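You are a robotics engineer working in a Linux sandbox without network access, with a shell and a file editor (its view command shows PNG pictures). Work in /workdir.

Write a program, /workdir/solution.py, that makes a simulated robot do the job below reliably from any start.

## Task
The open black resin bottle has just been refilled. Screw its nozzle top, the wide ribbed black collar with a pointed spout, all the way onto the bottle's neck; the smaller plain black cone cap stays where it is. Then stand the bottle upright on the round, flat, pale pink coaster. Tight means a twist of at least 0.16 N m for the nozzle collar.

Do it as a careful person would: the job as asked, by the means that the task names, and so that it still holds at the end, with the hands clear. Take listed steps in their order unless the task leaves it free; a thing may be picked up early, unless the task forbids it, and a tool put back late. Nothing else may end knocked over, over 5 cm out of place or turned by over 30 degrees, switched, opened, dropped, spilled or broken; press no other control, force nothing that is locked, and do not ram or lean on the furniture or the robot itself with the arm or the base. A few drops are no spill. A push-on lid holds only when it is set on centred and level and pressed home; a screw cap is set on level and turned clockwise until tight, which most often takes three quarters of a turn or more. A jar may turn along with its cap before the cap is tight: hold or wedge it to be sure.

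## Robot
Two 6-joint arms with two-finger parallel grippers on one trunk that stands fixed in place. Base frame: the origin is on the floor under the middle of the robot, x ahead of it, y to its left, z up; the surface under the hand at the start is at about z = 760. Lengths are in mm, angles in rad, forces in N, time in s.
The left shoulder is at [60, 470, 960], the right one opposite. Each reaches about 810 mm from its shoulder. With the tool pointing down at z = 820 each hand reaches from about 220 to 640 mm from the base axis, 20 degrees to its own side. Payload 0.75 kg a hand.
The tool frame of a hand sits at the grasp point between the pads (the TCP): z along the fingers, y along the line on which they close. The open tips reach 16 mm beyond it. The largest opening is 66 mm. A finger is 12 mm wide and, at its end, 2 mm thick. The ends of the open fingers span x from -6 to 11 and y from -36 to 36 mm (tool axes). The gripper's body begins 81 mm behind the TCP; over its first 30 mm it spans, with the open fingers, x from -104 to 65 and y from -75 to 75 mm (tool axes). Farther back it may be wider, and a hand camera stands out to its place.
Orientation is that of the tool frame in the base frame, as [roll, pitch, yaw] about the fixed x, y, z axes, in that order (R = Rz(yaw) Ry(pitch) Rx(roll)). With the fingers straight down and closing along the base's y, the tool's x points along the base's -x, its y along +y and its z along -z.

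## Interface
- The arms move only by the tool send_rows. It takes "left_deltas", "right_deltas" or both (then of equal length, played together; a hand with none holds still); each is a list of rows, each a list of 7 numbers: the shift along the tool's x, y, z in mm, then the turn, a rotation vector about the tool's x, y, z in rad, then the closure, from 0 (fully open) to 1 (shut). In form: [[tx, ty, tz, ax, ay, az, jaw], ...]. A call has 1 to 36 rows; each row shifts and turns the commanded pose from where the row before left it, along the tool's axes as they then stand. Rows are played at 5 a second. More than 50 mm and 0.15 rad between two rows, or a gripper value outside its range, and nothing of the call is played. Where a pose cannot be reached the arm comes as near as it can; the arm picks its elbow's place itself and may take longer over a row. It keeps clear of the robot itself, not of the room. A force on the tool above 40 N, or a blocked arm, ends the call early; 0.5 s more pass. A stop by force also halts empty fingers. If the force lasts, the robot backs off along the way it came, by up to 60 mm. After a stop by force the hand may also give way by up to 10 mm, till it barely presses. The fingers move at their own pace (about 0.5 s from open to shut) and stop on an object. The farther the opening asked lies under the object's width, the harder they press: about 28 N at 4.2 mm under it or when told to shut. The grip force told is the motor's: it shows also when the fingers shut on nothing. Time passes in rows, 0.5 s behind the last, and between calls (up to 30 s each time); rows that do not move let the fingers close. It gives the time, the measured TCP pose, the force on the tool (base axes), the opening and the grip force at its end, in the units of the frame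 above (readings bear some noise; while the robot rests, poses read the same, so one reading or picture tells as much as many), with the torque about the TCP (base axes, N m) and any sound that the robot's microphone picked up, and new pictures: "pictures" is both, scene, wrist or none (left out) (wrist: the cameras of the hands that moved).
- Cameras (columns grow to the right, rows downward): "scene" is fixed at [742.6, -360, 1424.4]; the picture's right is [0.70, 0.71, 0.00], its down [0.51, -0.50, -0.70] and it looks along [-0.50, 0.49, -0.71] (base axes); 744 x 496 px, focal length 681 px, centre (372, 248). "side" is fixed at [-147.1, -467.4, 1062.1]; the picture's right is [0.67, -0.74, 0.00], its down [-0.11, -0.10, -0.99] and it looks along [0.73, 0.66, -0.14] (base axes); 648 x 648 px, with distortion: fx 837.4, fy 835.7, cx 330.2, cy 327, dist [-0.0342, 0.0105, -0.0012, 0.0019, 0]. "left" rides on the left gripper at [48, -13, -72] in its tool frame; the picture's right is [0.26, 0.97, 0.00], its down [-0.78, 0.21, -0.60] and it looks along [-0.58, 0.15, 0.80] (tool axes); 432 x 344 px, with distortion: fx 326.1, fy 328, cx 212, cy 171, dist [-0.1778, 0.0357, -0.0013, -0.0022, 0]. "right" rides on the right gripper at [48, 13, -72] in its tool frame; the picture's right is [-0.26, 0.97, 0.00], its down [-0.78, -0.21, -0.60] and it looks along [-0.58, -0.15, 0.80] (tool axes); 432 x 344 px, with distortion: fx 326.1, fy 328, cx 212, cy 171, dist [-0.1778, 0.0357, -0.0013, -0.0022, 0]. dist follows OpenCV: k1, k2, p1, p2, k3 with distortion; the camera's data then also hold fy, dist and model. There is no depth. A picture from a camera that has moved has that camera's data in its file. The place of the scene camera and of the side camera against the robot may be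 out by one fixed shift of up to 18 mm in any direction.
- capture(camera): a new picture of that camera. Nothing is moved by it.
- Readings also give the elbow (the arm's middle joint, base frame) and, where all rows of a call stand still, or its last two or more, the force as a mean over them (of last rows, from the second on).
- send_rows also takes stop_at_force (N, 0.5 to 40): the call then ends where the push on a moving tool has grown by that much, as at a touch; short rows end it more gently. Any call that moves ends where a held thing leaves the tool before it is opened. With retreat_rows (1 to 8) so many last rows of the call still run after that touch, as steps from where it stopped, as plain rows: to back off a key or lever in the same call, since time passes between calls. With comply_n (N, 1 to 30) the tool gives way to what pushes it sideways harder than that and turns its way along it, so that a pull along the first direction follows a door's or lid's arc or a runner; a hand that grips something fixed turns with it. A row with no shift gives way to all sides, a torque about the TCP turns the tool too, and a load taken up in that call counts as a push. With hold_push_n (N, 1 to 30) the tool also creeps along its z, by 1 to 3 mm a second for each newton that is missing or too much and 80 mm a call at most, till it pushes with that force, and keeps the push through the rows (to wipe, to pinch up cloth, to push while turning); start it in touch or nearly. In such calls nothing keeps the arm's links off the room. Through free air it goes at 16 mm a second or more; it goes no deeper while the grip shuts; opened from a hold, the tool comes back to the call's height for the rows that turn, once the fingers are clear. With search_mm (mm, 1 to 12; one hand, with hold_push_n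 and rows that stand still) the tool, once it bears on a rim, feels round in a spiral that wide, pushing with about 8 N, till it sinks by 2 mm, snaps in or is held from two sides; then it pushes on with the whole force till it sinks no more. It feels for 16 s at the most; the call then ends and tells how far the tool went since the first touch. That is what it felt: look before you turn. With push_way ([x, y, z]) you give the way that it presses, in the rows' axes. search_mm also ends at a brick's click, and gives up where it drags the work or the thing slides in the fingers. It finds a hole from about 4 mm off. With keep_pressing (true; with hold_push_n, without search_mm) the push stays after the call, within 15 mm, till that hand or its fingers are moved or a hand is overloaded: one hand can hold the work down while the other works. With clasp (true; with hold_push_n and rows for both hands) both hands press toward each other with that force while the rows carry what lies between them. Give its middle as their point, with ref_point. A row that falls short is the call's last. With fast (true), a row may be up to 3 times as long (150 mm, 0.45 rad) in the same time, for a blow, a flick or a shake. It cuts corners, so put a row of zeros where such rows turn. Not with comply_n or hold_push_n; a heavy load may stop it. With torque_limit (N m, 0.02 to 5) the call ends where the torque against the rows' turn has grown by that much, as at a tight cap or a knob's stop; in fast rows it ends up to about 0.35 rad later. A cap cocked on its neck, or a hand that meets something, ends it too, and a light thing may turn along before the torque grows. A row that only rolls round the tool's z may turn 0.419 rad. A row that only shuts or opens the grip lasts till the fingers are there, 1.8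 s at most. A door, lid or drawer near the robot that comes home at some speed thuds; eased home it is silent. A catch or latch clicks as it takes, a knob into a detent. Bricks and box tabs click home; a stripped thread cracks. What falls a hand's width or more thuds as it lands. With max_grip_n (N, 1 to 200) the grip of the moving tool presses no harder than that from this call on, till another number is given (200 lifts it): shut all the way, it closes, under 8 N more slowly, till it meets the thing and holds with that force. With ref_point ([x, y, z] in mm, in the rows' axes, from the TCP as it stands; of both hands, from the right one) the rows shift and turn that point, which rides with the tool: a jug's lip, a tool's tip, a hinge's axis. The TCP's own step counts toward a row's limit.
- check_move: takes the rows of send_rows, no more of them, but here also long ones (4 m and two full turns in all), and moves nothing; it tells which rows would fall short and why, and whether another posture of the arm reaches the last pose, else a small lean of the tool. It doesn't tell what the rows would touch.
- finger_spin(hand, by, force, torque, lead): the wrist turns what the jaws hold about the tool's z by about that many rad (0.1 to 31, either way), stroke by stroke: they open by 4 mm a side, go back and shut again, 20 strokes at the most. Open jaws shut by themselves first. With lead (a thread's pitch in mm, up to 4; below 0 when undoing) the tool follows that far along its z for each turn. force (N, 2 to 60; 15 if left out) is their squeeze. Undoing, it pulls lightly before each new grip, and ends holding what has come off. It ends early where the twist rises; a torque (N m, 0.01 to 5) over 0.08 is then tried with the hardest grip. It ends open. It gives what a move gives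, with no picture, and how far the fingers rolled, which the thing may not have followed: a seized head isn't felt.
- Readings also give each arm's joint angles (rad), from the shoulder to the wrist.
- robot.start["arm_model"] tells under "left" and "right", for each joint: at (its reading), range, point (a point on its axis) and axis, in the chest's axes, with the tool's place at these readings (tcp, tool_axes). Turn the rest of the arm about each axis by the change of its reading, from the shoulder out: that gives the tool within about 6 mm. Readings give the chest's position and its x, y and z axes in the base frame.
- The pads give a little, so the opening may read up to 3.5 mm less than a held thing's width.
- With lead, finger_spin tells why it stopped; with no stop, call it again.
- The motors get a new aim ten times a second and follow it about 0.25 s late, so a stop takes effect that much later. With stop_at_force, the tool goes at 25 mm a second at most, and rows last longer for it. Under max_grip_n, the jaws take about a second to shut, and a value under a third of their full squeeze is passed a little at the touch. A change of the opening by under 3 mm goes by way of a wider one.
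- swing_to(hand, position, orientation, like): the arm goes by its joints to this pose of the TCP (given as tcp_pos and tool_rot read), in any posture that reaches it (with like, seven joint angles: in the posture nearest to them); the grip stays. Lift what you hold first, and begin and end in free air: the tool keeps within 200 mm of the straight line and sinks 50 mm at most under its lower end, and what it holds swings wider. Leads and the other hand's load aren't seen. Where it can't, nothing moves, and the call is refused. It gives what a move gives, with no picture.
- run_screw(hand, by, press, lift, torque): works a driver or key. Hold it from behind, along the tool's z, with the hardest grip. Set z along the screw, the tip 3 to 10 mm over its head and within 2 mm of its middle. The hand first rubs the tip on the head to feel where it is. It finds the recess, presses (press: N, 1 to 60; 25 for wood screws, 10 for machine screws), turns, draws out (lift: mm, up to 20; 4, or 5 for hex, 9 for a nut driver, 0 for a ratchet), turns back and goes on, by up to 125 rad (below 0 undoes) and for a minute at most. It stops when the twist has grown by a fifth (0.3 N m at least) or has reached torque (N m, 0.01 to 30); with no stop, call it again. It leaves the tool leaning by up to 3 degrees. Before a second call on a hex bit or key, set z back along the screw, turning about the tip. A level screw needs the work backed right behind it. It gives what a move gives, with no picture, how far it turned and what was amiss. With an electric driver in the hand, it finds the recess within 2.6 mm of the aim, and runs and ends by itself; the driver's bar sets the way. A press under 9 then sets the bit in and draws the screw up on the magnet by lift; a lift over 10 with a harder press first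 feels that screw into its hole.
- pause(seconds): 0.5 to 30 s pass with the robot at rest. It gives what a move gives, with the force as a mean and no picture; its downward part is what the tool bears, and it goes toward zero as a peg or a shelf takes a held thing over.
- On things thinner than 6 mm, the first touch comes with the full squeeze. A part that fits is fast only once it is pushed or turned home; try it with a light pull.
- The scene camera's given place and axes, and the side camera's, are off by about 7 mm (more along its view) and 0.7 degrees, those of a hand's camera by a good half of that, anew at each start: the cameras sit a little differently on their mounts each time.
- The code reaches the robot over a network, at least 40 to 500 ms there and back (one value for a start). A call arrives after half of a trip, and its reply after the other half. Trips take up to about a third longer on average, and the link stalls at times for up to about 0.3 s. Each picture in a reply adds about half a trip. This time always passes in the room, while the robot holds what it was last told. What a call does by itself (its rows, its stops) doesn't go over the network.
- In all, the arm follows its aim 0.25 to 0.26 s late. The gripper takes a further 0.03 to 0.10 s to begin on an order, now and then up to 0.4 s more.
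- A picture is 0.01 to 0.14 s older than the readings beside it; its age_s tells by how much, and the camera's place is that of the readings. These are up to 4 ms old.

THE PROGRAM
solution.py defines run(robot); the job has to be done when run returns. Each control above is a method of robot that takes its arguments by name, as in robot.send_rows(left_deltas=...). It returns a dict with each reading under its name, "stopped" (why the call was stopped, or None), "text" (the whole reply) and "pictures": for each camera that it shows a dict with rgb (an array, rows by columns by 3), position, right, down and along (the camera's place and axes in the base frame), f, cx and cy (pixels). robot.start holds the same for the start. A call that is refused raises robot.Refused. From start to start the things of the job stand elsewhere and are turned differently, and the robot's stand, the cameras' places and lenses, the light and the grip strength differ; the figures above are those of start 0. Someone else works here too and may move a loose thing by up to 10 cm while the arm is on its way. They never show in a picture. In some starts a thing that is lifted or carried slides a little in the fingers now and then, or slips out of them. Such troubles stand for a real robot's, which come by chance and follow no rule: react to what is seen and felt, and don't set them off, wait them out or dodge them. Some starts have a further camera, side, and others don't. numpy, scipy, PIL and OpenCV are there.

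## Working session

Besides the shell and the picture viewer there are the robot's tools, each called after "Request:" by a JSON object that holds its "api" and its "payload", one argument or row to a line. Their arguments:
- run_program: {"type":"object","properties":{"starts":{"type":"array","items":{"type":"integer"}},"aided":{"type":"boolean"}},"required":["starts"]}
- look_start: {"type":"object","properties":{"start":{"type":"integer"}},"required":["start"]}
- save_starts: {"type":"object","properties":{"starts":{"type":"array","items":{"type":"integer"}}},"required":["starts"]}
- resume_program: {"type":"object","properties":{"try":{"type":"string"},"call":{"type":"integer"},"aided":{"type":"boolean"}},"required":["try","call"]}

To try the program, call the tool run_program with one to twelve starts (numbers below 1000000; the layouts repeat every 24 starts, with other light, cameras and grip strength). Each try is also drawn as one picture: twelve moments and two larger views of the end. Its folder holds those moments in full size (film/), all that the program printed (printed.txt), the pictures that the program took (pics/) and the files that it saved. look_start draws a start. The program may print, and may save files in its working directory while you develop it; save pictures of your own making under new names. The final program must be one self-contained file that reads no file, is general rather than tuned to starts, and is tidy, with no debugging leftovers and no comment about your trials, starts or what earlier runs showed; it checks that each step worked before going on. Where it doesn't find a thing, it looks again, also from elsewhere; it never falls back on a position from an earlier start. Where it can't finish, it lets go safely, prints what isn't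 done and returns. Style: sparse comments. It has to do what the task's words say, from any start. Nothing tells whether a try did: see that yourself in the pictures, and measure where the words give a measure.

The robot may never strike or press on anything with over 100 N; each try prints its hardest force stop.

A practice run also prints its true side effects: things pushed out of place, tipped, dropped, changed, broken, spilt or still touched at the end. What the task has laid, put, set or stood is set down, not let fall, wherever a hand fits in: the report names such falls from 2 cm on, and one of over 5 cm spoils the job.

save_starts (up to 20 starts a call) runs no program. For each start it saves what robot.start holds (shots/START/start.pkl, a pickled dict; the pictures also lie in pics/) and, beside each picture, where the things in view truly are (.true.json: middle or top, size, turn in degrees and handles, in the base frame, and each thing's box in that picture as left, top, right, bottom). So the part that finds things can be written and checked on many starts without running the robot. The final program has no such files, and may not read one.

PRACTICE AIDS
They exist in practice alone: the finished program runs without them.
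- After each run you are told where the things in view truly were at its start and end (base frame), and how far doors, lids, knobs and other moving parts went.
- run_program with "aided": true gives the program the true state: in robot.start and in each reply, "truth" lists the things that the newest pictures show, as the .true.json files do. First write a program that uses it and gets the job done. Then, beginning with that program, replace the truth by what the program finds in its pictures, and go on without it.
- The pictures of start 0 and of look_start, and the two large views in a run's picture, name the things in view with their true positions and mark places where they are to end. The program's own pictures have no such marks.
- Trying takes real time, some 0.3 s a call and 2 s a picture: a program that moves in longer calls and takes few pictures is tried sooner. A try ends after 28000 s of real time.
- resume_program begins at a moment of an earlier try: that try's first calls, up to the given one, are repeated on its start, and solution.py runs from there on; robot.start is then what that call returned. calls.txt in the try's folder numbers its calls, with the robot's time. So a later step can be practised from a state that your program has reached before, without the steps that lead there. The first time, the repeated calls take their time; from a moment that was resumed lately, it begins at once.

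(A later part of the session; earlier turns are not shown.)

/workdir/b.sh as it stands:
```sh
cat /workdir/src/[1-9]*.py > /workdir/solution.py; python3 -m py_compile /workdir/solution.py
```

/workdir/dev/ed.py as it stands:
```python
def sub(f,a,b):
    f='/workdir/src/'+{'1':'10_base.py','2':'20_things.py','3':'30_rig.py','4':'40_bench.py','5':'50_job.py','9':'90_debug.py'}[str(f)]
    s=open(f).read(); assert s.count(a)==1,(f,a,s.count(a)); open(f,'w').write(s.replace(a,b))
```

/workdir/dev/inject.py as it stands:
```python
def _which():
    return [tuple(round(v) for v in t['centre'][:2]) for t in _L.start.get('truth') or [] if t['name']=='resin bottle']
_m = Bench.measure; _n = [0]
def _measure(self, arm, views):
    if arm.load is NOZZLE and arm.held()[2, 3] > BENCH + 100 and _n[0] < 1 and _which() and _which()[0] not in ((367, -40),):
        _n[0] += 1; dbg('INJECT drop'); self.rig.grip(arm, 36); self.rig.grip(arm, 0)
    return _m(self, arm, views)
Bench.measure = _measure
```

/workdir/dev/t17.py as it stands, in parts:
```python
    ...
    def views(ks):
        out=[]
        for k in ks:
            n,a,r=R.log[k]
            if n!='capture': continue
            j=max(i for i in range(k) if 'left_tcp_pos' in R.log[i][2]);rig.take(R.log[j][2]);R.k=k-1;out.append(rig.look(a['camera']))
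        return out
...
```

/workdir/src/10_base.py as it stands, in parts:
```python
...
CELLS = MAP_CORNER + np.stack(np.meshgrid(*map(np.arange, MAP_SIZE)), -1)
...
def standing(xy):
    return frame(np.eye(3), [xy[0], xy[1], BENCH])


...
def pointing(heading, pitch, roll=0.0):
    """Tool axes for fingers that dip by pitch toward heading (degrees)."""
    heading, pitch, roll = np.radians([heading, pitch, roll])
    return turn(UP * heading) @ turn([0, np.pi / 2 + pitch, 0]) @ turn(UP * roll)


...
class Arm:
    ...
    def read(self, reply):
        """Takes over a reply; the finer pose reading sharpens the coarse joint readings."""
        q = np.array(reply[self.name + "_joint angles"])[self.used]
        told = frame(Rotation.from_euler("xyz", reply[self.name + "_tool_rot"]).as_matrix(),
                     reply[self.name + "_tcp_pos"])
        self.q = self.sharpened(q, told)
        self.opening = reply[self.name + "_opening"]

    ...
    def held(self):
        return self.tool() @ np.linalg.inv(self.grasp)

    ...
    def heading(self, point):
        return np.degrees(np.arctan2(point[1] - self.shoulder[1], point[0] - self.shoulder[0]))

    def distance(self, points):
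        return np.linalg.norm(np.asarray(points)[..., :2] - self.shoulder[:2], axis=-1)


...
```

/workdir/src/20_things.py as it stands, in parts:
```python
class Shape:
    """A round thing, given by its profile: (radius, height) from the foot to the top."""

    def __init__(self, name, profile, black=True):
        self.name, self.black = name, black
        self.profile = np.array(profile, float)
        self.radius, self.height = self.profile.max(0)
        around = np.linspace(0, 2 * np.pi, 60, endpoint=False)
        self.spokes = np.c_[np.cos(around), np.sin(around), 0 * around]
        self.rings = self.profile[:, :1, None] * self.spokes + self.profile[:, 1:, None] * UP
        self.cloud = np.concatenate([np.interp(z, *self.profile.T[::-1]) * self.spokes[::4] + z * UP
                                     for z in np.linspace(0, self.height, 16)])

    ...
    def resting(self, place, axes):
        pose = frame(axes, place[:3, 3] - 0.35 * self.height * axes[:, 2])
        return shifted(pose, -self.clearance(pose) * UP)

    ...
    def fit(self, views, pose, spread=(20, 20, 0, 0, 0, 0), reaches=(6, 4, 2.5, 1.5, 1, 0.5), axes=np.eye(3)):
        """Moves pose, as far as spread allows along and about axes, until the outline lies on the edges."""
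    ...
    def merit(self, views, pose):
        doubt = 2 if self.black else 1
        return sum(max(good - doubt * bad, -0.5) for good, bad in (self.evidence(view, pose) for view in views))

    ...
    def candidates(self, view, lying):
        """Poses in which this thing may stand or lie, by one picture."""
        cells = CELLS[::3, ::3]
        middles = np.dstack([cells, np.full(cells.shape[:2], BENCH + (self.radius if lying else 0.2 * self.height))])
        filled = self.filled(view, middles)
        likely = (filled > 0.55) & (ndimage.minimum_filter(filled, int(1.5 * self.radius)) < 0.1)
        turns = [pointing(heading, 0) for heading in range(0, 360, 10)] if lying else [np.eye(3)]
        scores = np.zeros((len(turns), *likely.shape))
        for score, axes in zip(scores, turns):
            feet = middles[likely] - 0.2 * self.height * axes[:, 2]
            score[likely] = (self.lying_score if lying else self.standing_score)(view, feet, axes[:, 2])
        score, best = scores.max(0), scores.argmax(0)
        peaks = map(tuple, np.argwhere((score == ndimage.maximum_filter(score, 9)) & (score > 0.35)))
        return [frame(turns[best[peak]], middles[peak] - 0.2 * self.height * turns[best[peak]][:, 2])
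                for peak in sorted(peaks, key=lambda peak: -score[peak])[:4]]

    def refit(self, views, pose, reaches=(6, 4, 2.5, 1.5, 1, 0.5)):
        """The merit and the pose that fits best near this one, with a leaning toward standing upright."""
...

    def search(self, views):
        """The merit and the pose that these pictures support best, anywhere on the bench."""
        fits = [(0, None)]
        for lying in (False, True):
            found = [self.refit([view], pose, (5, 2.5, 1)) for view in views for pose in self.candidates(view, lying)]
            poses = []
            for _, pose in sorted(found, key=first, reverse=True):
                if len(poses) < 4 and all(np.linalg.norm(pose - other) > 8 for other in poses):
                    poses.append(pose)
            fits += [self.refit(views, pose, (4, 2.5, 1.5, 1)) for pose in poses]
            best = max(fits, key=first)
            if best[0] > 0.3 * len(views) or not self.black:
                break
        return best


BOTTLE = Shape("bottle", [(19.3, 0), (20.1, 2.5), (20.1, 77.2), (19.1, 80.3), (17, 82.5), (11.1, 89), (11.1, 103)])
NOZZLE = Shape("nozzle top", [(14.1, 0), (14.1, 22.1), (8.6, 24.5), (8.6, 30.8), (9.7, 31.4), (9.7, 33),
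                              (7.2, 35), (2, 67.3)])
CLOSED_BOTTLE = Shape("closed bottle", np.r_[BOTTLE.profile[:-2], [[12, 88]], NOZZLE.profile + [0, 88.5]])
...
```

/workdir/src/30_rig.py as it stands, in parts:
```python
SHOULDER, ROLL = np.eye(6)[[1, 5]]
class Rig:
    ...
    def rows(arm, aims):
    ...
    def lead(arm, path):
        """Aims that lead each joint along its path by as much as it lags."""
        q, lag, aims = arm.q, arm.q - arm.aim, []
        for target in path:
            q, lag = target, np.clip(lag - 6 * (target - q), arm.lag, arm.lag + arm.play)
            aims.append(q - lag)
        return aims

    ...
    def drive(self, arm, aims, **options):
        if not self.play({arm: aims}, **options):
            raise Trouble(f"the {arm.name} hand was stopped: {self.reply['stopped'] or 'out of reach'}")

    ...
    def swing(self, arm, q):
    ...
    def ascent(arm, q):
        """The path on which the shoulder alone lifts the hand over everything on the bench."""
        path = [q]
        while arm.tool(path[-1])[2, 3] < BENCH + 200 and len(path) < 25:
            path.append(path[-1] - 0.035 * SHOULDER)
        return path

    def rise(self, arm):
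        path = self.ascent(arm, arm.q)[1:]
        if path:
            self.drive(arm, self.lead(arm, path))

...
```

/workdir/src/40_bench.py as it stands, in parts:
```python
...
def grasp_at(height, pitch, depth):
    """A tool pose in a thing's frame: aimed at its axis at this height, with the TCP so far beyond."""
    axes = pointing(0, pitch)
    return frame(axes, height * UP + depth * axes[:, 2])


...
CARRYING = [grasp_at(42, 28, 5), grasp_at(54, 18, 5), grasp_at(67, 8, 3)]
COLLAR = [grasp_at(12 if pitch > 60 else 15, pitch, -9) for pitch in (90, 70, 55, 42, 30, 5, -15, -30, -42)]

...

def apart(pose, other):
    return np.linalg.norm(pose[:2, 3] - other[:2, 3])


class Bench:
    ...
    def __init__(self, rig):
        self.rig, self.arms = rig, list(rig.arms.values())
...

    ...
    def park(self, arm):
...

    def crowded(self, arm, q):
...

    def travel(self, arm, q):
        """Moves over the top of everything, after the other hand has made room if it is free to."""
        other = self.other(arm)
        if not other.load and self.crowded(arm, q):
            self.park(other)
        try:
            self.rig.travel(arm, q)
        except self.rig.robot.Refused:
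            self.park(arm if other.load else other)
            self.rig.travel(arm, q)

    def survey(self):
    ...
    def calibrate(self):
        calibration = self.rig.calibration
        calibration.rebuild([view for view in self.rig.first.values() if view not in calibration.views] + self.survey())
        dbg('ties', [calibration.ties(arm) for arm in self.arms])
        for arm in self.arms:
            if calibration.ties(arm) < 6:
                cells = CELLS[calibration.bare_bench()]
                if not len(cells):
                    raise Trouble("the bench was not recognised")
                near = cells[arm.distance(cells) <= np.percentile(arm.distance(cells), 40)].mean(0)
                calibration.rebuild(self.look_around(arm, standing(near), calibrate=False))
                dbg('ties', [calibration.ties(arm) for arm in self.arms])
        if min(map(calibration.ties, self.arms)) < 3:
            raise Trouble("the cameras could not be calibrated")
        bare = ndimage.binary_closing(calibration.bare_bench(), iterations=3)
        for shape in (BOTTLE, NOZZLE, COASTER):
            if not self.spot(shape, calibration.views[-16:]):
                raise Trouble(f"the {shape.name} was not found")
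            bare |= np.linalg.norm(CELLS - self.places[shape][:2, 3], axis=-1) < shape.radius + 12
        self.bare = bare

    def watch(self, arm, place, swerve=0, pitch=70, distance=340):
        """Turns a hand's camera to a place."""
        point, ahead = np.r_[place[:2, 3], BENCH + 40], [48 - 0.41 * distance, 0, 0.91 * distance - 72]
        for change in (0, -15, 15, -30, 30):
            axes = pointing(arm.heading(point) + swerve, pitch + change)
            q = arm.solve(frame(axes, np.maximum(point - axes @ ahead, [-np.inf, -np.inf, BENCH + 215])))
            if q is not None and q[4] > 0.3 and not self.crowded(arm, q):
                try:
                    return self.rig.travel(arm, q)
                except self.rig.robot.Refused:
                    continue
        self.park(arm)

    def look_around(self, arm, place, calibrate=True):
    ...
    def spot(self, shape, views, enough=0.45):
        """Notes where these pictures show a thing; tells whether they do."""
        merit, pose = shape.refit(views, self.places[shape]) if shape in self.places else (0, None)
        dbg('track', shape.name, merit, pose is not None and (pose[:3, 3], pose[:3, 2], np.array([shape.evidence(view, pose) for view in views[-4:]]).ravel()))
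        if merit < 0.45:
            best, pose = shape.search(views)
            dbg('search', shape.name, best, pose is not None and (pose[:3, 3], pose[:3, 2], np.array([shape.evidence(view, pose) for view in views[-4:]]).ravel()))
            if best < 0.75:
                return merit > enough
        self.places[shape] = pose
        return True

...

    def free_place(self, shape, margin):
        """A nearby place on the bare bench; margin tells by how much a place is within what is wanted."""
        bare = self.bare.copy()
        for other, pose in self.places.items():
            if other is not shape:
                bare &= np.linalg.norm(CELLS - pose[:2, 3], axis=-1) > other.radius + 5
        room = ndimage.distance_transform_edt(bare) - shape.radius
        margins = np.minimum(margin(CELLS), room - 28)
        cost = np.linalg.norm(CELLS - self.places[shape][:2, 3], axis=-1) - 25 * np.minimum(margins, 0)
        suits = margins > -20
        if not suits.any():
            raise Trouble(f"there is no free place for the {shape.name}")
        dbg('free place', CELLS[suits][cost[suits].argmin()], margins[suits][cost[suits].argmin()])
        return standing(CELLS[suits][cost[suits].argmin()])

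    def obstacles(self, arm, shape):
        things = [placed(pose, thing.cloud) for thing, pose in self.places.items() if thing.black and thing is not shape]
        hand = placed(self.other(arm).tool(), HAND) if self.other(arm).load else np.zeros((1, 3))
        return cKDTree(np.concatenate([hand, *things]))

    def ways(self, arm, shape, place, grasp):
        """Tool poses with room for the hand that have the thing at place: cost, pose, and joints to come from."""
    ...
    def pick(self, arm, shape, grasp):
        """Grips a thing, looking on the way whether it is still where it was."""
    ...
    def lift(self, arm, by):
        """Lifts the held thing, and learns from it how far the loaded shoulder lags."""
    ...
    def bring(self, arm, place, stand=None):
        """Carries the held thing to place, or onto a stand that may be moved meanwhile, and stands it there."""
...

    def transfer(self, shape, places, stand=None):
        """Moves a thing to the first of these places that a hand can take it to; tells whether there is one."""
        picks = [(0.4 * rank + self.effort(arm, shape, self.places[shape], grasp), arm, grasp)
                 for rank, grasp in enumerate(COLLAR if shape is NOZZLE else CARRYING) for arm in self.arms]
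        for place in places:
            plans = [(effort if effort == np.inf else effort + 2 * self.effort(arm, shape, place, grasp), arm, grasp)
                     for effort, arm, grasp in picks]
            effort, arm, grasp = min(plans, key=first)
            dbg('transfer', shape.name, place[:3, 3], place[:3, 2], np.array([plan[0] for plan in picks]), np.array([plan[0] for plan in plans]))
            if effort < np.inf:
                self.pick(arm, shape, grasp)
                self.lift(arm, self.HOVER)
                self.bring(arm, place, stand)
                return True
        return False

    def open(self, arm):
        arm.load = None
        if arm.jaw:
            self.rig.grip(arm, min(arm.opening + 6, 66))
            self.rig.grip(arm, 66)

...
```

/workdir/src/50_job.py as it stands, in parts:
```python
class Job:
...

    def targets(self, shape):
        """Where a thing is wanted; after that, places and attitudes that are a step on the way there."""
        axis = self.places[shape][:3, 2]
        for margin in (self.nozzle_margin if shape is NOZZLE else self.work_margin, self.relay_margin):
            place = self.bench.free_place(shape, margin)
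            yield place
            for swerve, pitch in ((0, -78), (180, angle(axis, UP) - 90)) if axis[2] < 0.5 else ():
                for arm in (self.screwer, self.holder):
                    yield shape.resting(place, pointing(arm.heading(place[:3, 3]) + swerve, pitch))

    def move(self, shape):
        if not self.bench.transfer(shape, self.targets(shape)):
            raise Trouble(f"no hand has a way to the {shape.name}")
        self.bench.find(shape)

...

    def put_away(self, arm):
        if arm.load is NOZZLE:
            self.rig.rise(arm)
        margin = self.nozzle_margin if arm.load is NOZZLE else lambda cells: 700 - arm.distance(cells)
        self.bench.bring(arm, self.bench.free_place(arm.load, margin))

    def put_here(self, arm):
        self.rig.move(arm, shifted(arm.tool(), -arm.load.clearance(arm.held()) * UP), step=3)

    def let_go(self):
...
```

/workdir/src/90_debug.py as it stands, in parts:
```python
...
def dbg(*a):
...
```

Request:
{"api": "resume_program", "payload": {
  "try": "020_start4",
  "call": 123
}}

```text
start 4: the program ran to its end; ended at 282 s after 11 calls; force stops 0; side effects: resin bottle/cap is still touched; picture: runs/023_start4/film.png
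truly, at the start (base frame, mm): resin bottle middle [360.0, -12.0, 811.0], turned 115.0 degrees; resin coaster middle [384.0, 203.0, 763.0], turned -111.0 degrees; nozzle collar middle [450.0, -170.0, 794.0], turned -90.0 degrees; flower earring middle [560.0, -18.0, 769.0], turned -90.0 degrees; round silicone mould middle [558.0, 0.0, 765.0], turned -90.0 degrees; flower earring middle [563.0, 18.0, 769.0], turned -90.0 degrees; agate palette middle [565.0, 82.0, 763.0], turned -90.0 degrees; pointed cap middle [620.0, -165.0, 784.0], turned -90.0 degrees; tweezers middle [620.0, 222.0, 764.0], turned 7.0 degrees; tweezer leaf middle [611.0, 226.0, 764.0], turned to -0.0 degrees (shut 0.0, open 5.0); finished ring middle [615.0, -257.0, 765.0], turned -70.0 degrees; trinket dish middle [615.0, -275.0, 767.0], turned -90.0 degrees; flower dish middle [605.0, 295.0, 767.0], turned -90.0 degrees; finished ring middle [615.0, -292.0, 765.0], turned -10.0 degrees
truly, at the end (base frame, mm): resin bottle middle [359.0, -12.0, 811.0], turned 115.0 degrees; resin coaster middle [384.0, 203.0, 763.0], turned -111.0 degrees; nozzle collar middle [510.0, 91.0, 964.0], turned 131.0 degrees; agate palette middle [565.0, 82.0, 763.0], turned -90.0 degrees; flower earring middle [563.0, 18.0, 769.0], turned -90.0 degrees; round silicone mould middle [558.0, 0.0, 765.0], turned -90.0 degrees; flower earring middle [560.0, -18.0, 769.0], turned -90.0 degrees; torch button middle [572.0, -385.0, 773.0], slid to -0.0 (shut 0.0, open 2.0); curing torch middle [620.0, -385.0, 773.0], turned 0.0 degrees; finished ring middle [615.0, -292.0, 765.0], turned -10.0 degrees; pointed cap middle [620.0, -165.0, 784.0], turned -90.0 degrees; trinket dish middle [615.0, -275.0, 767.0],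 turned -90.0 degrees; finished ring middle [615.0, -257.0, 765.0], turned -70.0 degrees; heat gun switch middle [705.0, -521.0, 816.0], slid to -0.0 (shut 0.0, open 10.0); craft heat gun middle [695.0, -519.0, 787.0], turned 165.0 degrees; mixing cup middle [720.0, -235.0, 780.0], turned -90.0 degrees
truly, parts that move: tweezer leaf turns from 0 (shut) to 5 (open) degrees: -0 at the start, -0 to -0 on the way, -0 at the end; pink flower case lid turns from 0 (shut) to 125 (open) degrees: -0 at the start, -0 to -0 on the way, -0 at the end; heat gun switch slides from 0 (shut) to 10 (open) mm: -0 at the start, -0 to -0 on the way, -0 at the end; torch button slides from 0 (shut) to 2 (open) mm: -0 at the start, -0 to -0 on the way, -0 at the end
ok  [ 0.95  0.32  1.41 -0.05  1.07  0.  ] -> [ 0.21  0.14  1.5  -0.01  1.49  0.  ] [ 454. -389. 1030.] 66.1 234.3
ok  [0.46 0.66 1.08 0.89 1.25 1.04] -> [0.46 0.66 1.08 0.89 1.25 1.04] [504.  86. 980.] 27.6 235.2
True [0.46 0.66 1.08 0.89 1.25 1.04] -> [ 1.03  0.1   2.03  0.   -0.4   0.  ] [ 1.03  0.1   2.03  0.   -0.39 -0.  ] [ 339.    7. 1064.] 27.6 240.1 None []
True [ 1.03  0.1   2.03  0.   -0.39 -0.  ] -> [0.457 0.658 1.082 0.892 1.253 1.04 ] [0.46 0.66 1.09 0.88 1.25 1.04] [504.  88. 981.] 27.6 245.2 None []
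True [0.46 0.66 1.09 0.88 1.25 1.04] -> [ 1.03  0.1   2.03 -0.3  -0.5   0.3 ] [ 1.03  0.1   2.02 -0.31 -0.49  0.31] [ 316.   -8. 1082.] 27.6 250.2 None []
True [ 1.03  0.1   2.02 -0.31 -0.49  0.31] -> [0.457 0.658 1.082 0.6   1.253 2.8  ] [0.46 0.63 1.07 0.59 1.26 2.8 ] [518. 126. 965.] 27.6 257.5 None []
True [0.46 0.63 1.07 0.59 1.26 2.8 ] -> [ 1.03  0.1   2.03  0.1  -0.5   0.  ] [ 1.03  0.1   2.03  0.1  -0.49  0.  ] [ 349.   10. 1084.] 27.6 265.5 None []
True [ 1.03  0.1   2.03  0.1  -0.49  0.  ] -> [0.457 0.658 1.082 0.892 1.253 1.04 ] [0.46 0.66 1.08 0.88 1.25 1.04] [505.  88. 980.] 27.6 270.5 None []
True [0.46 0.66 1.08 0.88 1.25 1.04] -> [ 1.03  0.2   2.03  1.45 -0.69 -0.56] [ 1.02  0.2   2.02  1.45 -0.68 -0.56] [421. 117. 978.] 27.6 276.2 None []
True [ 1.02  0.2   2.02  1.45 -0.68 -0.56] -> [0.457 0.658 1.082 0.892 1.253 1.04 ] [0.46 0.66 1.08 0.89 1.26 1.05] [505.  87. 981.] 27.6 282.1 None []
```

```bash
cd /workdir/dev && grep -l REFUSED ../runs/01[5-9]*/debug.txt | wc -l; python3 - <<'E'
from ed import sub
sub(4,'COLLAR = [grasp_at(12 if pitch > 60 else 15, pitch, -9) for pitch in (90, 70, 55, 42, 30, 5, -15, -30, -42)]',
 'COLLAR = [grasp_at(12, 90, -9), grasp_at(12, 70, -9)] + [grasp_at(15, pitch, -6) for pitch in (50, 30, 5, -20, -40)]')
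sub(3,'''    def travel(self, arm, q):
        path = self.ascent(arm, q)[::-1]
        self.rise(arm)
        self.swing(arm, path[0] - 0.02 * SHOULDER)
''','''    def glide(self, arm, q):
        """Like a swing, but in rows."""
        path = np.linspace(arm.q, q, int(np.abs(q - arm.q).max() / 0.08) + 2)[1:]
        self.drive(arm, self.lead(arm, [self.ascent(arm, on_way)[-1] for on_way in path]))

    def travel(self, arm, q, make_room=lambda: None):
        path = self.ascent(arm, q)[::-1]
        self.rise(arm)
        try:
            self.swing(arm, path[0] - 0.02 * SHOULDER)
        except self.robot.Refused:
            make_room()
            self.glide(arm, path[0] - 0.02 * SHOULDER)
''')
sub(4,'''        other = self.other(arm)
        if not other.load and self.crowded(arm, q):
            self.park(other)
        try:
            self.rig.travel(arm, q)
        except self.rig.robot.Refused:
            self.park(arm if other.load else other)
            self.rig.travel(arm, q)
''','''        if self.crowded(arm, q):
            self.make_room(arm)
        self.rig.travel(arm, q, lambda: self.make_room(arm))
''')
sub(4,'''    def travel(self, arm, q):
''','''    def make_room(self, arm):
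        if not self.other(arm).load:
            self.park(self.other(arm))

    def travel(self, arm, q):
''')
sub(4,'''                try:
                    return self.rig.travel(arm, q)
                except self.rig.robot.Refused:
                    continue
''','''                with suppress(self.rig.robot.Refused):
                    self.rig.rise(arm)
                    return self.rig.swing(arm, q)
''')
s=open('/workdir/src/40_bench.py').read()
a=s.index('    def free_place(self'); b=s.index('    def obstacles(self')
s=s[:a]+'''    def free_places(self, shape, margin):
        """Places on the bare bench, the nearest first; margin tells by how much a place is within what is wanted."""
        bare, margins = self.bare.copy(), margin(CELLS)
        for other, pose in self.places.items():
            if other is not shape:
                bare &= distances(pose) > other.radius + 5
                margins = np.minimum(margins, distances(pose) - 130 * other.black)
        margins = np.minimum(margins, ndimage.distance_transform_edt(bare) - shape.radius - 28)
        cost, suits, places = distances(self.places[shape]) - 25 * np.minimum(margins, 0), margins > -20, []
        while suits.any() and len(places) < 5:
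            places.append(standing(CELLS[suits][cost[suits].argmin()]))
            suits &= distances(places[-1]) > 60
        dbg('free places', np.array([place[:2, 3] for place in places]).ravel())
        return places

'''+s[b:]
a=s.index('    def transfer(self'); b=s.index('    def open(self')
s=s[:a]+'''    def transfer(self, shape, places, stand=None):
        """Moves a thing to the first of these places that a hand gets it to with ease; tells whether any can."""
        picks = [(0.4 * rank + self.effort(arm, shape, self.places[shape], grasp), arm, grasp)
                 for rank, grasp in enumerate(COLLAR if shape is NOZZLE else CARRYING) for arm in self.arms]
        plans = [(np.inf, None, None, None)]
        for place in places:
            plans += [(effort + 2 * self.effort(arm, shape, place, grasp), arm, grasp, place)
                      for effort, arm, grasp in picks if effort < np.inf]
            if min(map(first, plans)) < min(map(first, picks)) + 4:
                break
        effort, arm, grasp, place = min(plans, key=first)
        dbg('transfer', shape.name, np.array([plan[0] for plan in picks]), len(plans), effort, arm and (arm.name, grasp[:3, 2], place[:3, 3], place[:3, 2]))
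        if arm:
            self.pick(arm, shape, grasp)
            self.lift(arm, self.HOVER)
            self.bring(arm, place, stand)
        return arm is not None

'''+s[b:]
s=s.replace('np.linalg.norm(CELLS - self.places[shape][:2, 3], axis=-1) < shape.radius + 12','distances(self.places[shape]) < shape.radius + 12')
s=s.replace('''def apart(pose, other):''','''def distances(pose):
    return np.linalg.norm(CELLS - pose[:2, 3], axis=-1)


def apart(pose, other):''')
s=s.replace('best, pose = shape.search(views)','best, pose = shape.search(views, self.rig.calibration.views[:16] if self.bare is not None else [])')
open('/workdir/src/40_bench.py','w').write(s)
sub(2,'''    def search(self, views):
        """The merit and the pose that these pictures support best, anywhere on the bench."""
''','''    def search(self, views, earlier):
        """The merit and the pose that these pictures support best, leaving out what the earlier ones show too."""
''')
sub(2,'''            fits += [self.refit(views, pose, (4, 2.5, 1.5, 1)) for pose in poses]
''','''            fits += [fit for fit in (self.refit(views, pose, (4, 2.5, 1.5, 1)) for pose in poses)
                     if all(self.merit([view], fit[1]) < 0.2 for view in earlier)]
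''')
sub(2,'''    def __init__(self, name, profile, black=True):
        self.name, self.black = name, black
''','''    def __init__(self, name, profile, black=True, dip=0):
        self.name, self.black, self.dip = name, black, dip
''')
sub(2,'''"""A round thing, given by its profile: (radius, height) from the foot to the top."""''','''"""A round thing: its profile as (radius, height) from foot to top, and how its axis dips when it lies."""''')
sub(2,'[pointing(heading, 0) for heading','[pointing(heading, self.dip) for heading')
sub(2,'(7.2, 35), (2, 67.3)])','(7.2, 35), (2, 67.3)], dip=15)')
s=open('/workdir/src/50_job.py').read()
a=s.index('    def targets(self'); b=s.index('    def move(self')
s=s[:a]+'''    def targets(self, shape):
        """Where a thing is wanted; after that, places and attitudes that are a step on the way there."""
        free = self.bench.free_places
        yield from free(shape, self.nozzle_margin if shape is NOZZLE else self.work_margin)
        yield from free(shape, self.relay_margin)
        if self.places[shape][2, 2] < 0.5:
            for swerve, pitch in ((0, -80), (150, shape.dip), (210, shape.dip)):
                for arm, margin in ((self.screwer, self.nozzle_margin), (self.holder, self.relay_margin)):
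                    for place in free(shape, margin):
                        yield shape.resting(place, pointing(arm.heading(place[:3, 3]) + swerve, pitch))

'''+s[b:]
a=s.index('    def put_away(self'); b=s.index('    def put_here(self')
s=s[:a]+'''    def put_away(self, arm):
        bench, shape = self.bench, arm.load
        if shape is NOZZLE and apart(arm.held(), self.places[BOTTLE]) < 60:
            self.rig.rise(arm)
        for place in bench.free_places(shape, lambda cells: 150 - np.abs(arm.distance(cells) - 400)):
            if bench.ways(arm, shape, place, arm.grasp):
                return bench.bring(arm, place)

'''+s[b:]
open('/workdir/src/50_job.py','w').write(s)
E
grep -n "free_place(" ../src/*; cd ..; sed -i 's/not in ((367, -40),)/not in ()/' dev/inject.py; sh b.sh
```

```text
2
```

Request:
{"api": "run_program", "payload": {
  "starts": [4,7,12,13],
  "aided": true
}}

```text
start 4: the program ran to its end; ended at 666 s after 395 calls; force stops 1, the hardest at 40 N; side effects: none; picture: runs/024_start4/film.png
truly, at the start (base frame, mm): resin bottle middle [360.0, -12.0, 811.0], turned 115.0 degrees; resin coaster middle [384.0, 203.0, 763.0], turned -111.0 degrees; nozzle collar middle [450.0, -170.0, 794.0], turned -90.0 degrees; flower earring middle [560.0, -18.0, 769.0], turned -90.0 degrees; round silicone mould middle [558.0, 0.0, 765.0], turned -90.0 degrees; flower earring middle [563.0, 18.0, 769.0], turned -90.0 degrees; agate palette middle [565.0, 82.0, 763.0], turned -90.0 degrees; pointed cap middle [620.0, -165.0, 784.0], turned -90.0 degrees; tweezers middle [620.0, 222.0, 764.0], turned 7.0 degrees; tweezer leaf middle [611.0, 226.0, 764.0], turned to -0.0 degrees (shut 0.0, open 5.0); finished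 ring middle [615.0, -257.0, 765.0], turned -70.0 degrees; trinket dish middle [615.0, -275.0, 767.0], turned -90.0 degrees; flower dish middle [605.0, 295.0, 767.0], turned -90.0 degrees; finished ring middle [615.0, -292.0, 765.0], turned -10.0 degrees
truly, at the end (base frame, mm): resin bottle middle [382.0, 203.0, 817.0], turned 128.0 degrees; resin coaster middle [384.0, 203.0, 763.0], turned -111.0 degrees; nozzle collar middle [382.0, 203.0, 888.0], turned 79.0 degrees; torch button middle [572.0, -385.0, 773.0], slid to -0.0 (shut 0.0, open 2.0); flower dish middle [605.0, 295.0, 767.0], turned -90.0 degrees; pressed sprig middle [588.0, 406.0, 763.0], turned -84.0 degrees; pink flower case lid middle [599.0, 405.0, 775.0], turned to -0.0 degrees (shut 0.0, open 125.0); finished ring middle [615.0, -292.0, 765.0], turned -10.0 degrees; trinket dish middle [615.0, -275.0, 767.0], turned -90.0 degrees; finished ring middle [615.0, -257.0, 765.0], turned -70.0 degrees; pink flower case middle [600.0, 405.0, 767.0], turned -90.0 degrees; tweezer leaf middle [611.0, 226.0, 764.0], turned to -0.0 degrees (shut 0.0, open 5.0); tweezers middle [620.0, 222.0, 764.0], turned 7.0 degrees; curing torch middle [620.0, -385.0, 773.0], turned 0.0 degrees; pressed sprig middle [611.0, 404.0, 763.0], turned 96.0 degrees; pointed cap middle [620.0, -165.0, 784.0], turned -90.0 degrees
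truly, parts that move: tweezer leaf turns from 0 (shut) to 5 (open) degrees: -0 at the start, -0 to -0 on the way, -0 at the end; pink flower case lid turns from 0 (shut) to 125 (open) degrees: -0 at the start, -0 to -0 on the way, -0 at the end; torch button slides from 0 (shut) to 2 (open) mm: -0 at the start, -0 to -0 on the way, -0 at the end; heat gun switch slides from 0 (shut) to 10 (open) mm: -0 at the start, -0 to -0 on the way, -0 at the end; white flower case lid turns from 0 (shut) to 125 (open) degrees: -0 at the start, -0 to -0 on the way, -0 at the end
Letting go, as the nozzle top slipped out of the right hand.
Letting go, as the left hand was stopped: stopped in row 1 (left hand): the force on the tool passed its limit at 40 N (the readings are from after the stop); the commanded pose is now the measured one.
Letting go, as the nozzle top has moved.
#292 seat [ 0.13 -0.94  1.6 ]
#324 TIGHT after 1.51 turns [0.25 0.24 0.32]
#339 off centre 220.84848366716463
#395 off centre 2.5499297649222488
The nozzle top is tight and the bottle stands on the coaster.
calls 395 real 1029 cpu 195

start 7: the program ran to its end; ended at 706 s after 461 calls; force stops 0; side effects: none; picture: runs/024_start7/film.png
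truly, at the start (base frame, mm): resin bottle middle [377.0, -74.0, 811.0], turned 64.0 degrees; resin coaster middle [484.0, 180.0, 763.0], turned -104.0 degrees; agate palette middle [593.0, 82.0, 763.0], turned -90.0 degrees; flower earring middle [591.0, 18.0, 769.0], turned -90.0 degrees; round silicone mould middle [586.0, 0.0, 765.0], turned -90.0 degrees; flower earring middle [588.0, -18.0, 769.0], turned -90.0 degrees; tweezers middle [670.0, 222.0, 764.0], turned 7.0 degrees; tweezer leaf middle [661.0, 226.0, 764.0], turned to -0.0 degrees (shut 0.0, open 5.0); flower dish middle [655.0, 295.0, 767.0], turned -90.0 degrees; nozzle collar middle [500.0, -170.0, 794.0], turned -90.0 degrees; pressed sprig middle [638.0, 406.0, 763.0], turned -84.0 degrees; pink flower case lid middle [649.0, 405.0, 775.0], turned to -0.0 degrees (shut 0.0, open 125.0); pink flower case middle [650.0, 405.0, 767.0], turned -90.0 degrees; pressed sprig middle [661.0, 404.0, 763.0], turned 96.0 degrees
truly, at the end (base frame, mm): resin bottle middle [482.0, 180.0, 817.0], turned 89.0 degrees; resin coaster middle [484.0, 180.0, 763.0], turned -104.0 degrees; nozzle collar middle [482.0, 180.0, 888.0], turned 47.0 degrees; torch button middle [622.0, -385.0, 773.0], slid to -0.0 (shut 0.0, open 2.0); pressed sprig middle [638.0, 406.0, 763.0], turned -84.0 degrees; flower dish middle [655.0, 295.0, 767.0], turned -90.0 degrees; pink flower case lid middle [649.0, 405.0, 775.0], turned to -0.0 degrees (shut 0.0, open 125.0); agate palette middle [593.0, 82.0, 763.0], turned -90.0 degrees; finished ring middle [665.0, -292.0, 765.0], turned -10.0 degrees; pink flower case middle [650.0, 405.0, 767.0], turned -90.0 degrees
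truly, parts that move: tweezer leaf turns from 0 (shut) to 5 (open) degrees: -0 at the start, -0 to -0 on the way, -0 at the end; pink flower case lid turns from 0 (shut) to 125 (open) degrees: -0 at the start, -0 to -0 on the way, -0 at the end; torch button slides from 0 (shut) to 2 (open) mm: -0 at the start, -0 to -0 on the way, -0 at the end; heat gun switch slides from 0 (shut) to 10 (open) mm: -0 at the start, -0 to -0 on the way, -0 at the end; white flower case lid turns from 0 (shut) to 125 (open) degrees: -0 at the start, -0 to -0 on the way, -0 at the end
Letting go, as the nozzle top slipped out of the right hand.
Letting go, as the left hand does not come to rest where it should.
Letting go, as the right hand has no way to the nozzle top's place.
#347 seat [ 0.46 -0.58  1.43]
#378 TIGHT after 1.50 turns [0.26 0.31 0.34]
#393 off centre 280.74505541118276
#461 off centre 2.710938545602084
The nozzle top is tight and the bottle stands on the coaster.
calls 461 real 1128 cpu 216

start 12: the program ran to its end; ended at 772 s after 402 calls; force stops 0; side effects: none; picture: runs/024_start12/film.png
truly, at the start (base frame, mm): resin bottle middle [364.0, 1.0, 811.0], turned 105.0 degrees; resin coaster middle [442.0, 146.0, 763.0], turned -59.0 degrees; nozzle collar middle [450.0, -170.0, 794.0], turned -90.0 degrees; agate palette middle [555.0, 81.0, 763.0], turned -90.0 degrees; flower earring middle [553.0, 18.0, 769.0], turned -90.0 degrees; round silicone mould middle [548.0, 0.0, 765.0], turned -90.0 degrees; flower earring middle [550.0, -18.0, 769.0], turned -90.0 degrees; tweezers middle [620.0, 222.0, 764.0], turned 7.0 degrees; tweezer leaf middle [611.0, 226.0, 764.0], turned to -0.0 degrees (shut 0.0, open 5.0); flower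 dish middle [605.0, 295.0, 767.0], turned -90.0 degrees; pointed cap middle [620.0, -165.0, 784.0], turned -90.0 degrees; finished ring middle [615.0, -257.0, 765.0], turned -70.0 degrees; trinket dish middle [615.0, -275.0, 767.0], turned -90.0 degrees; finished ring middle [614.0, -292.0, 765.0], turned -10.0 degrees; torch button middle [572.0, -385.0, 773.0], slid to -0.0 (shut 0.0, open 2.0); curing torch middle [620.0, -385.0, 773.0], turned 0.0 degrees
truly, at the end (base frame, mm): resin bottle middle [436.0, 227.0, 817.0], turned 128.0 degrees; resin coaster middle [439.0, 226.0, 763.0], turned -59.0 degrees; nozzle collar middle [436.0, 227.0, 888.0], turned -92.0 degrees; torch button middle [572.0, -385.0, 773.0], slid to -0.0 (shut 0.0, open 2.0); pressed sprig middle [588.0, 406.0, 763.0], turned -84.0 degrees; flower dish middle [605.0, 295.0, 767.0], turned -90.0 degrees; pink flower case lid middle [599.0, 405.0, 775.0], turned to -0.0 degrees (shut 0.0, open 125.0); pink flower case middle [600.0, 405.0, 767.0], turned -90.0 degrees; finished ring middle [614.0, -292.0, 765.0], turned -10.0 degrees; trinket dish middle [615.0, -275.0, 767.0], turned -90.0 degrees; tweezer leaf middle [611.0, 226.0, 764.0], turned to -0.0 degrees (shut 0.0, open 5.0); finished ring middle [615.0, -257.0, 765.0], turned -70.0 degrees; tweezers middle [620.0, 222.0, 764.0], turned 7.0 degrees; curing torch middle [620.0, -385.0, 773.0], turned 0.0 degrees; pressed sprig middle [611.0, 404.0, 763.0], turned 96.0 degrees; agate palette middle [555.0, 81.0, 763.0], turned -90.0 degrees
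truly, parts that move: tweezer leaf turns from 0 (shut) to 5 (open) degrees: -0 at the start, -0 to -0 on the way, -0 at the end; torch button slides from 0 (shut) to 2 (open) mm: -0 at the start, -0 to -0 on the way, -0 at the end; pink flower case lid turns from 0 (shut) to 125 (open) degrees: -0 at the start, -0 to -0 on the way, -0 at the end; white flower case lid turns from 0 (shut) to 125 (open) degrees: -0 at the start, -0 to -0 on the way, -0 at the end
Letting go, as the nozzle top slipped out of the right hand.
Letting go, as the nozzle top has moved.
#300 seat [ 0.76 -2.02  2.18]
#331 TIGHT after 1.50 turns [0.26 0.35 0.38]
#346 off centre 243.90614644832462
#402 off centre 3.9238530003120555
The nozzle top is tight and the bottle stands on the coaster.
calls 402 real 1169 cpu 201

start 13: the program ran to its end; ended at 1320 s after 734 calls; force stops 0; side effects: none; picture: runs/024_start13/film.png
truly, at the start (base frame, mm): resin bottle middle [444.0, 32.0, 811.0], turned -116.0 degrees; resin coaster middle [464.0, 160.0, 763.0], turned 88.0 degrees; nozzle collar middle [450.0, -120.0, 794.0], turned -90.0 degrees; flower earring middle [558.0, 32.0, 769.0], turned -90.0 degrees; pointed cap middle [620.0, -115.0, 784.0], turned -90.0 degrees; round silicone mould middle [556.0, 50.0, 765.0], turned -90.0 degrees; agate palette middle [563.0, 131.0, 763.0], turned -90.0 degrees; flower earring middle [561.0, 68.0, 769.0], turned -90.0 degrees; finished ring middle [615.0, -207.0, 765.0], turned -70.0 degrees; trinket dish middle [615.0, -225.0, 767.0], turned -90.0 degrees; finished ring middle [614.0, -242.0, 765.0], turned -10.0 degrees; tweezers middle [620.0, 272.0, 764.0], turned 7.0 degrees; tweezer leaf middle [611.0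, 276.0, 764.0], turned to -0.0 degrees (shut 0.0, open 5.0); torch button middle [572.0, -335.0, 773.0], slid to -0.0 (shut 0.0, open 2.0); flower dish middle [605.0, 345.0, 767.0], turned -90.0 degrees; curing torch middle [620.0, -335.0, 773.0], turned 0.0 degrees
truly, at the end (base frame, mm): resin bottle middle [462.0, 161.0, 817.0], turned -87.0 degrees; resin coaster middle [464.0, 160.0, 763.0], turned 87.0 degrees; nozzle collar middle [462.0, 161.0, 888.0], turned -106.0 degrees; torch button middle [572.0, -335.0, 773.0], slid to -0.0 (shut 0.0, open 2.0); flower dish middle [605.0, 345.0, 767.0], turned -90.0 degrees; curing torch middle [620.0, -335.0, 773.0], turned 0.0 degrees; tweezer leaf middle [611.0, 276.0, 764.0], turned to -0.0 degrees (shut 0.0, open 5.0); agate palette middle [563.0, 131.0, 763.0], turned -90.0 degrees; tweezers middle [620.0, 272.0, 764.0], turned 7.0 degrees; finished ring middle [614.0, -242.0, 765.0], turned -10.0 degrees; trinket dish middle [615.0, -225.0, 767.0], turned -90.0 degrees; pressed sprig middle [588.0, 456.0, 763.0], turned -84.0 degrees; finished ring middle [615.0, -207.0, 765.0], turned -70.0 degrees; pink flower case lid middle [599.0, 455.0, 775.0], turned to -0.0 degrees (shut 0.0, open 125.0); pink flower case middle [600.0, 455.0, 767.0], turned -90.0 degrees; flower earring middle [561.0, 68.0, 769.0], turned -90.0 degrees
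truly, parts that move: tweezer leaf turns from 0 (shut) to 5 (open) degrees: -0 at the start, -0 to -0 on the way, -0 at the end; torch button slides from 0 (shut) to 2 (open) mm: -0 at the start, -0 to -0 on the way, -0 at the end; pink flower case lid turns from 0 (shut) to 125 (open) degrees: -0 at the start, -0 to -0 on the way, -0 at the end
Letting go, as the nozzle top slipped out of the right hand.
Letting go, as the left hand was stopped: stopped in row 8 (left hand): the held thing left the tool; the commanded pose is now the measured one.
Letting go, as the nozzle top has moved.
Letting go, as bottle and nozzle top could not be brought between the hands.
Letting go, as the bottle has moved.
#628 seat [ 0.22 -0.03  0.99]
#658 TIGHT after 1.50 turns [0.3  0.24 0.35]
#673 off centre 205.56740827678175
#734 off centre 2.235607716865902
The nozzle top is tight and the bottle stands on the coaster.
calls 734 real 1865 cpu 427
```

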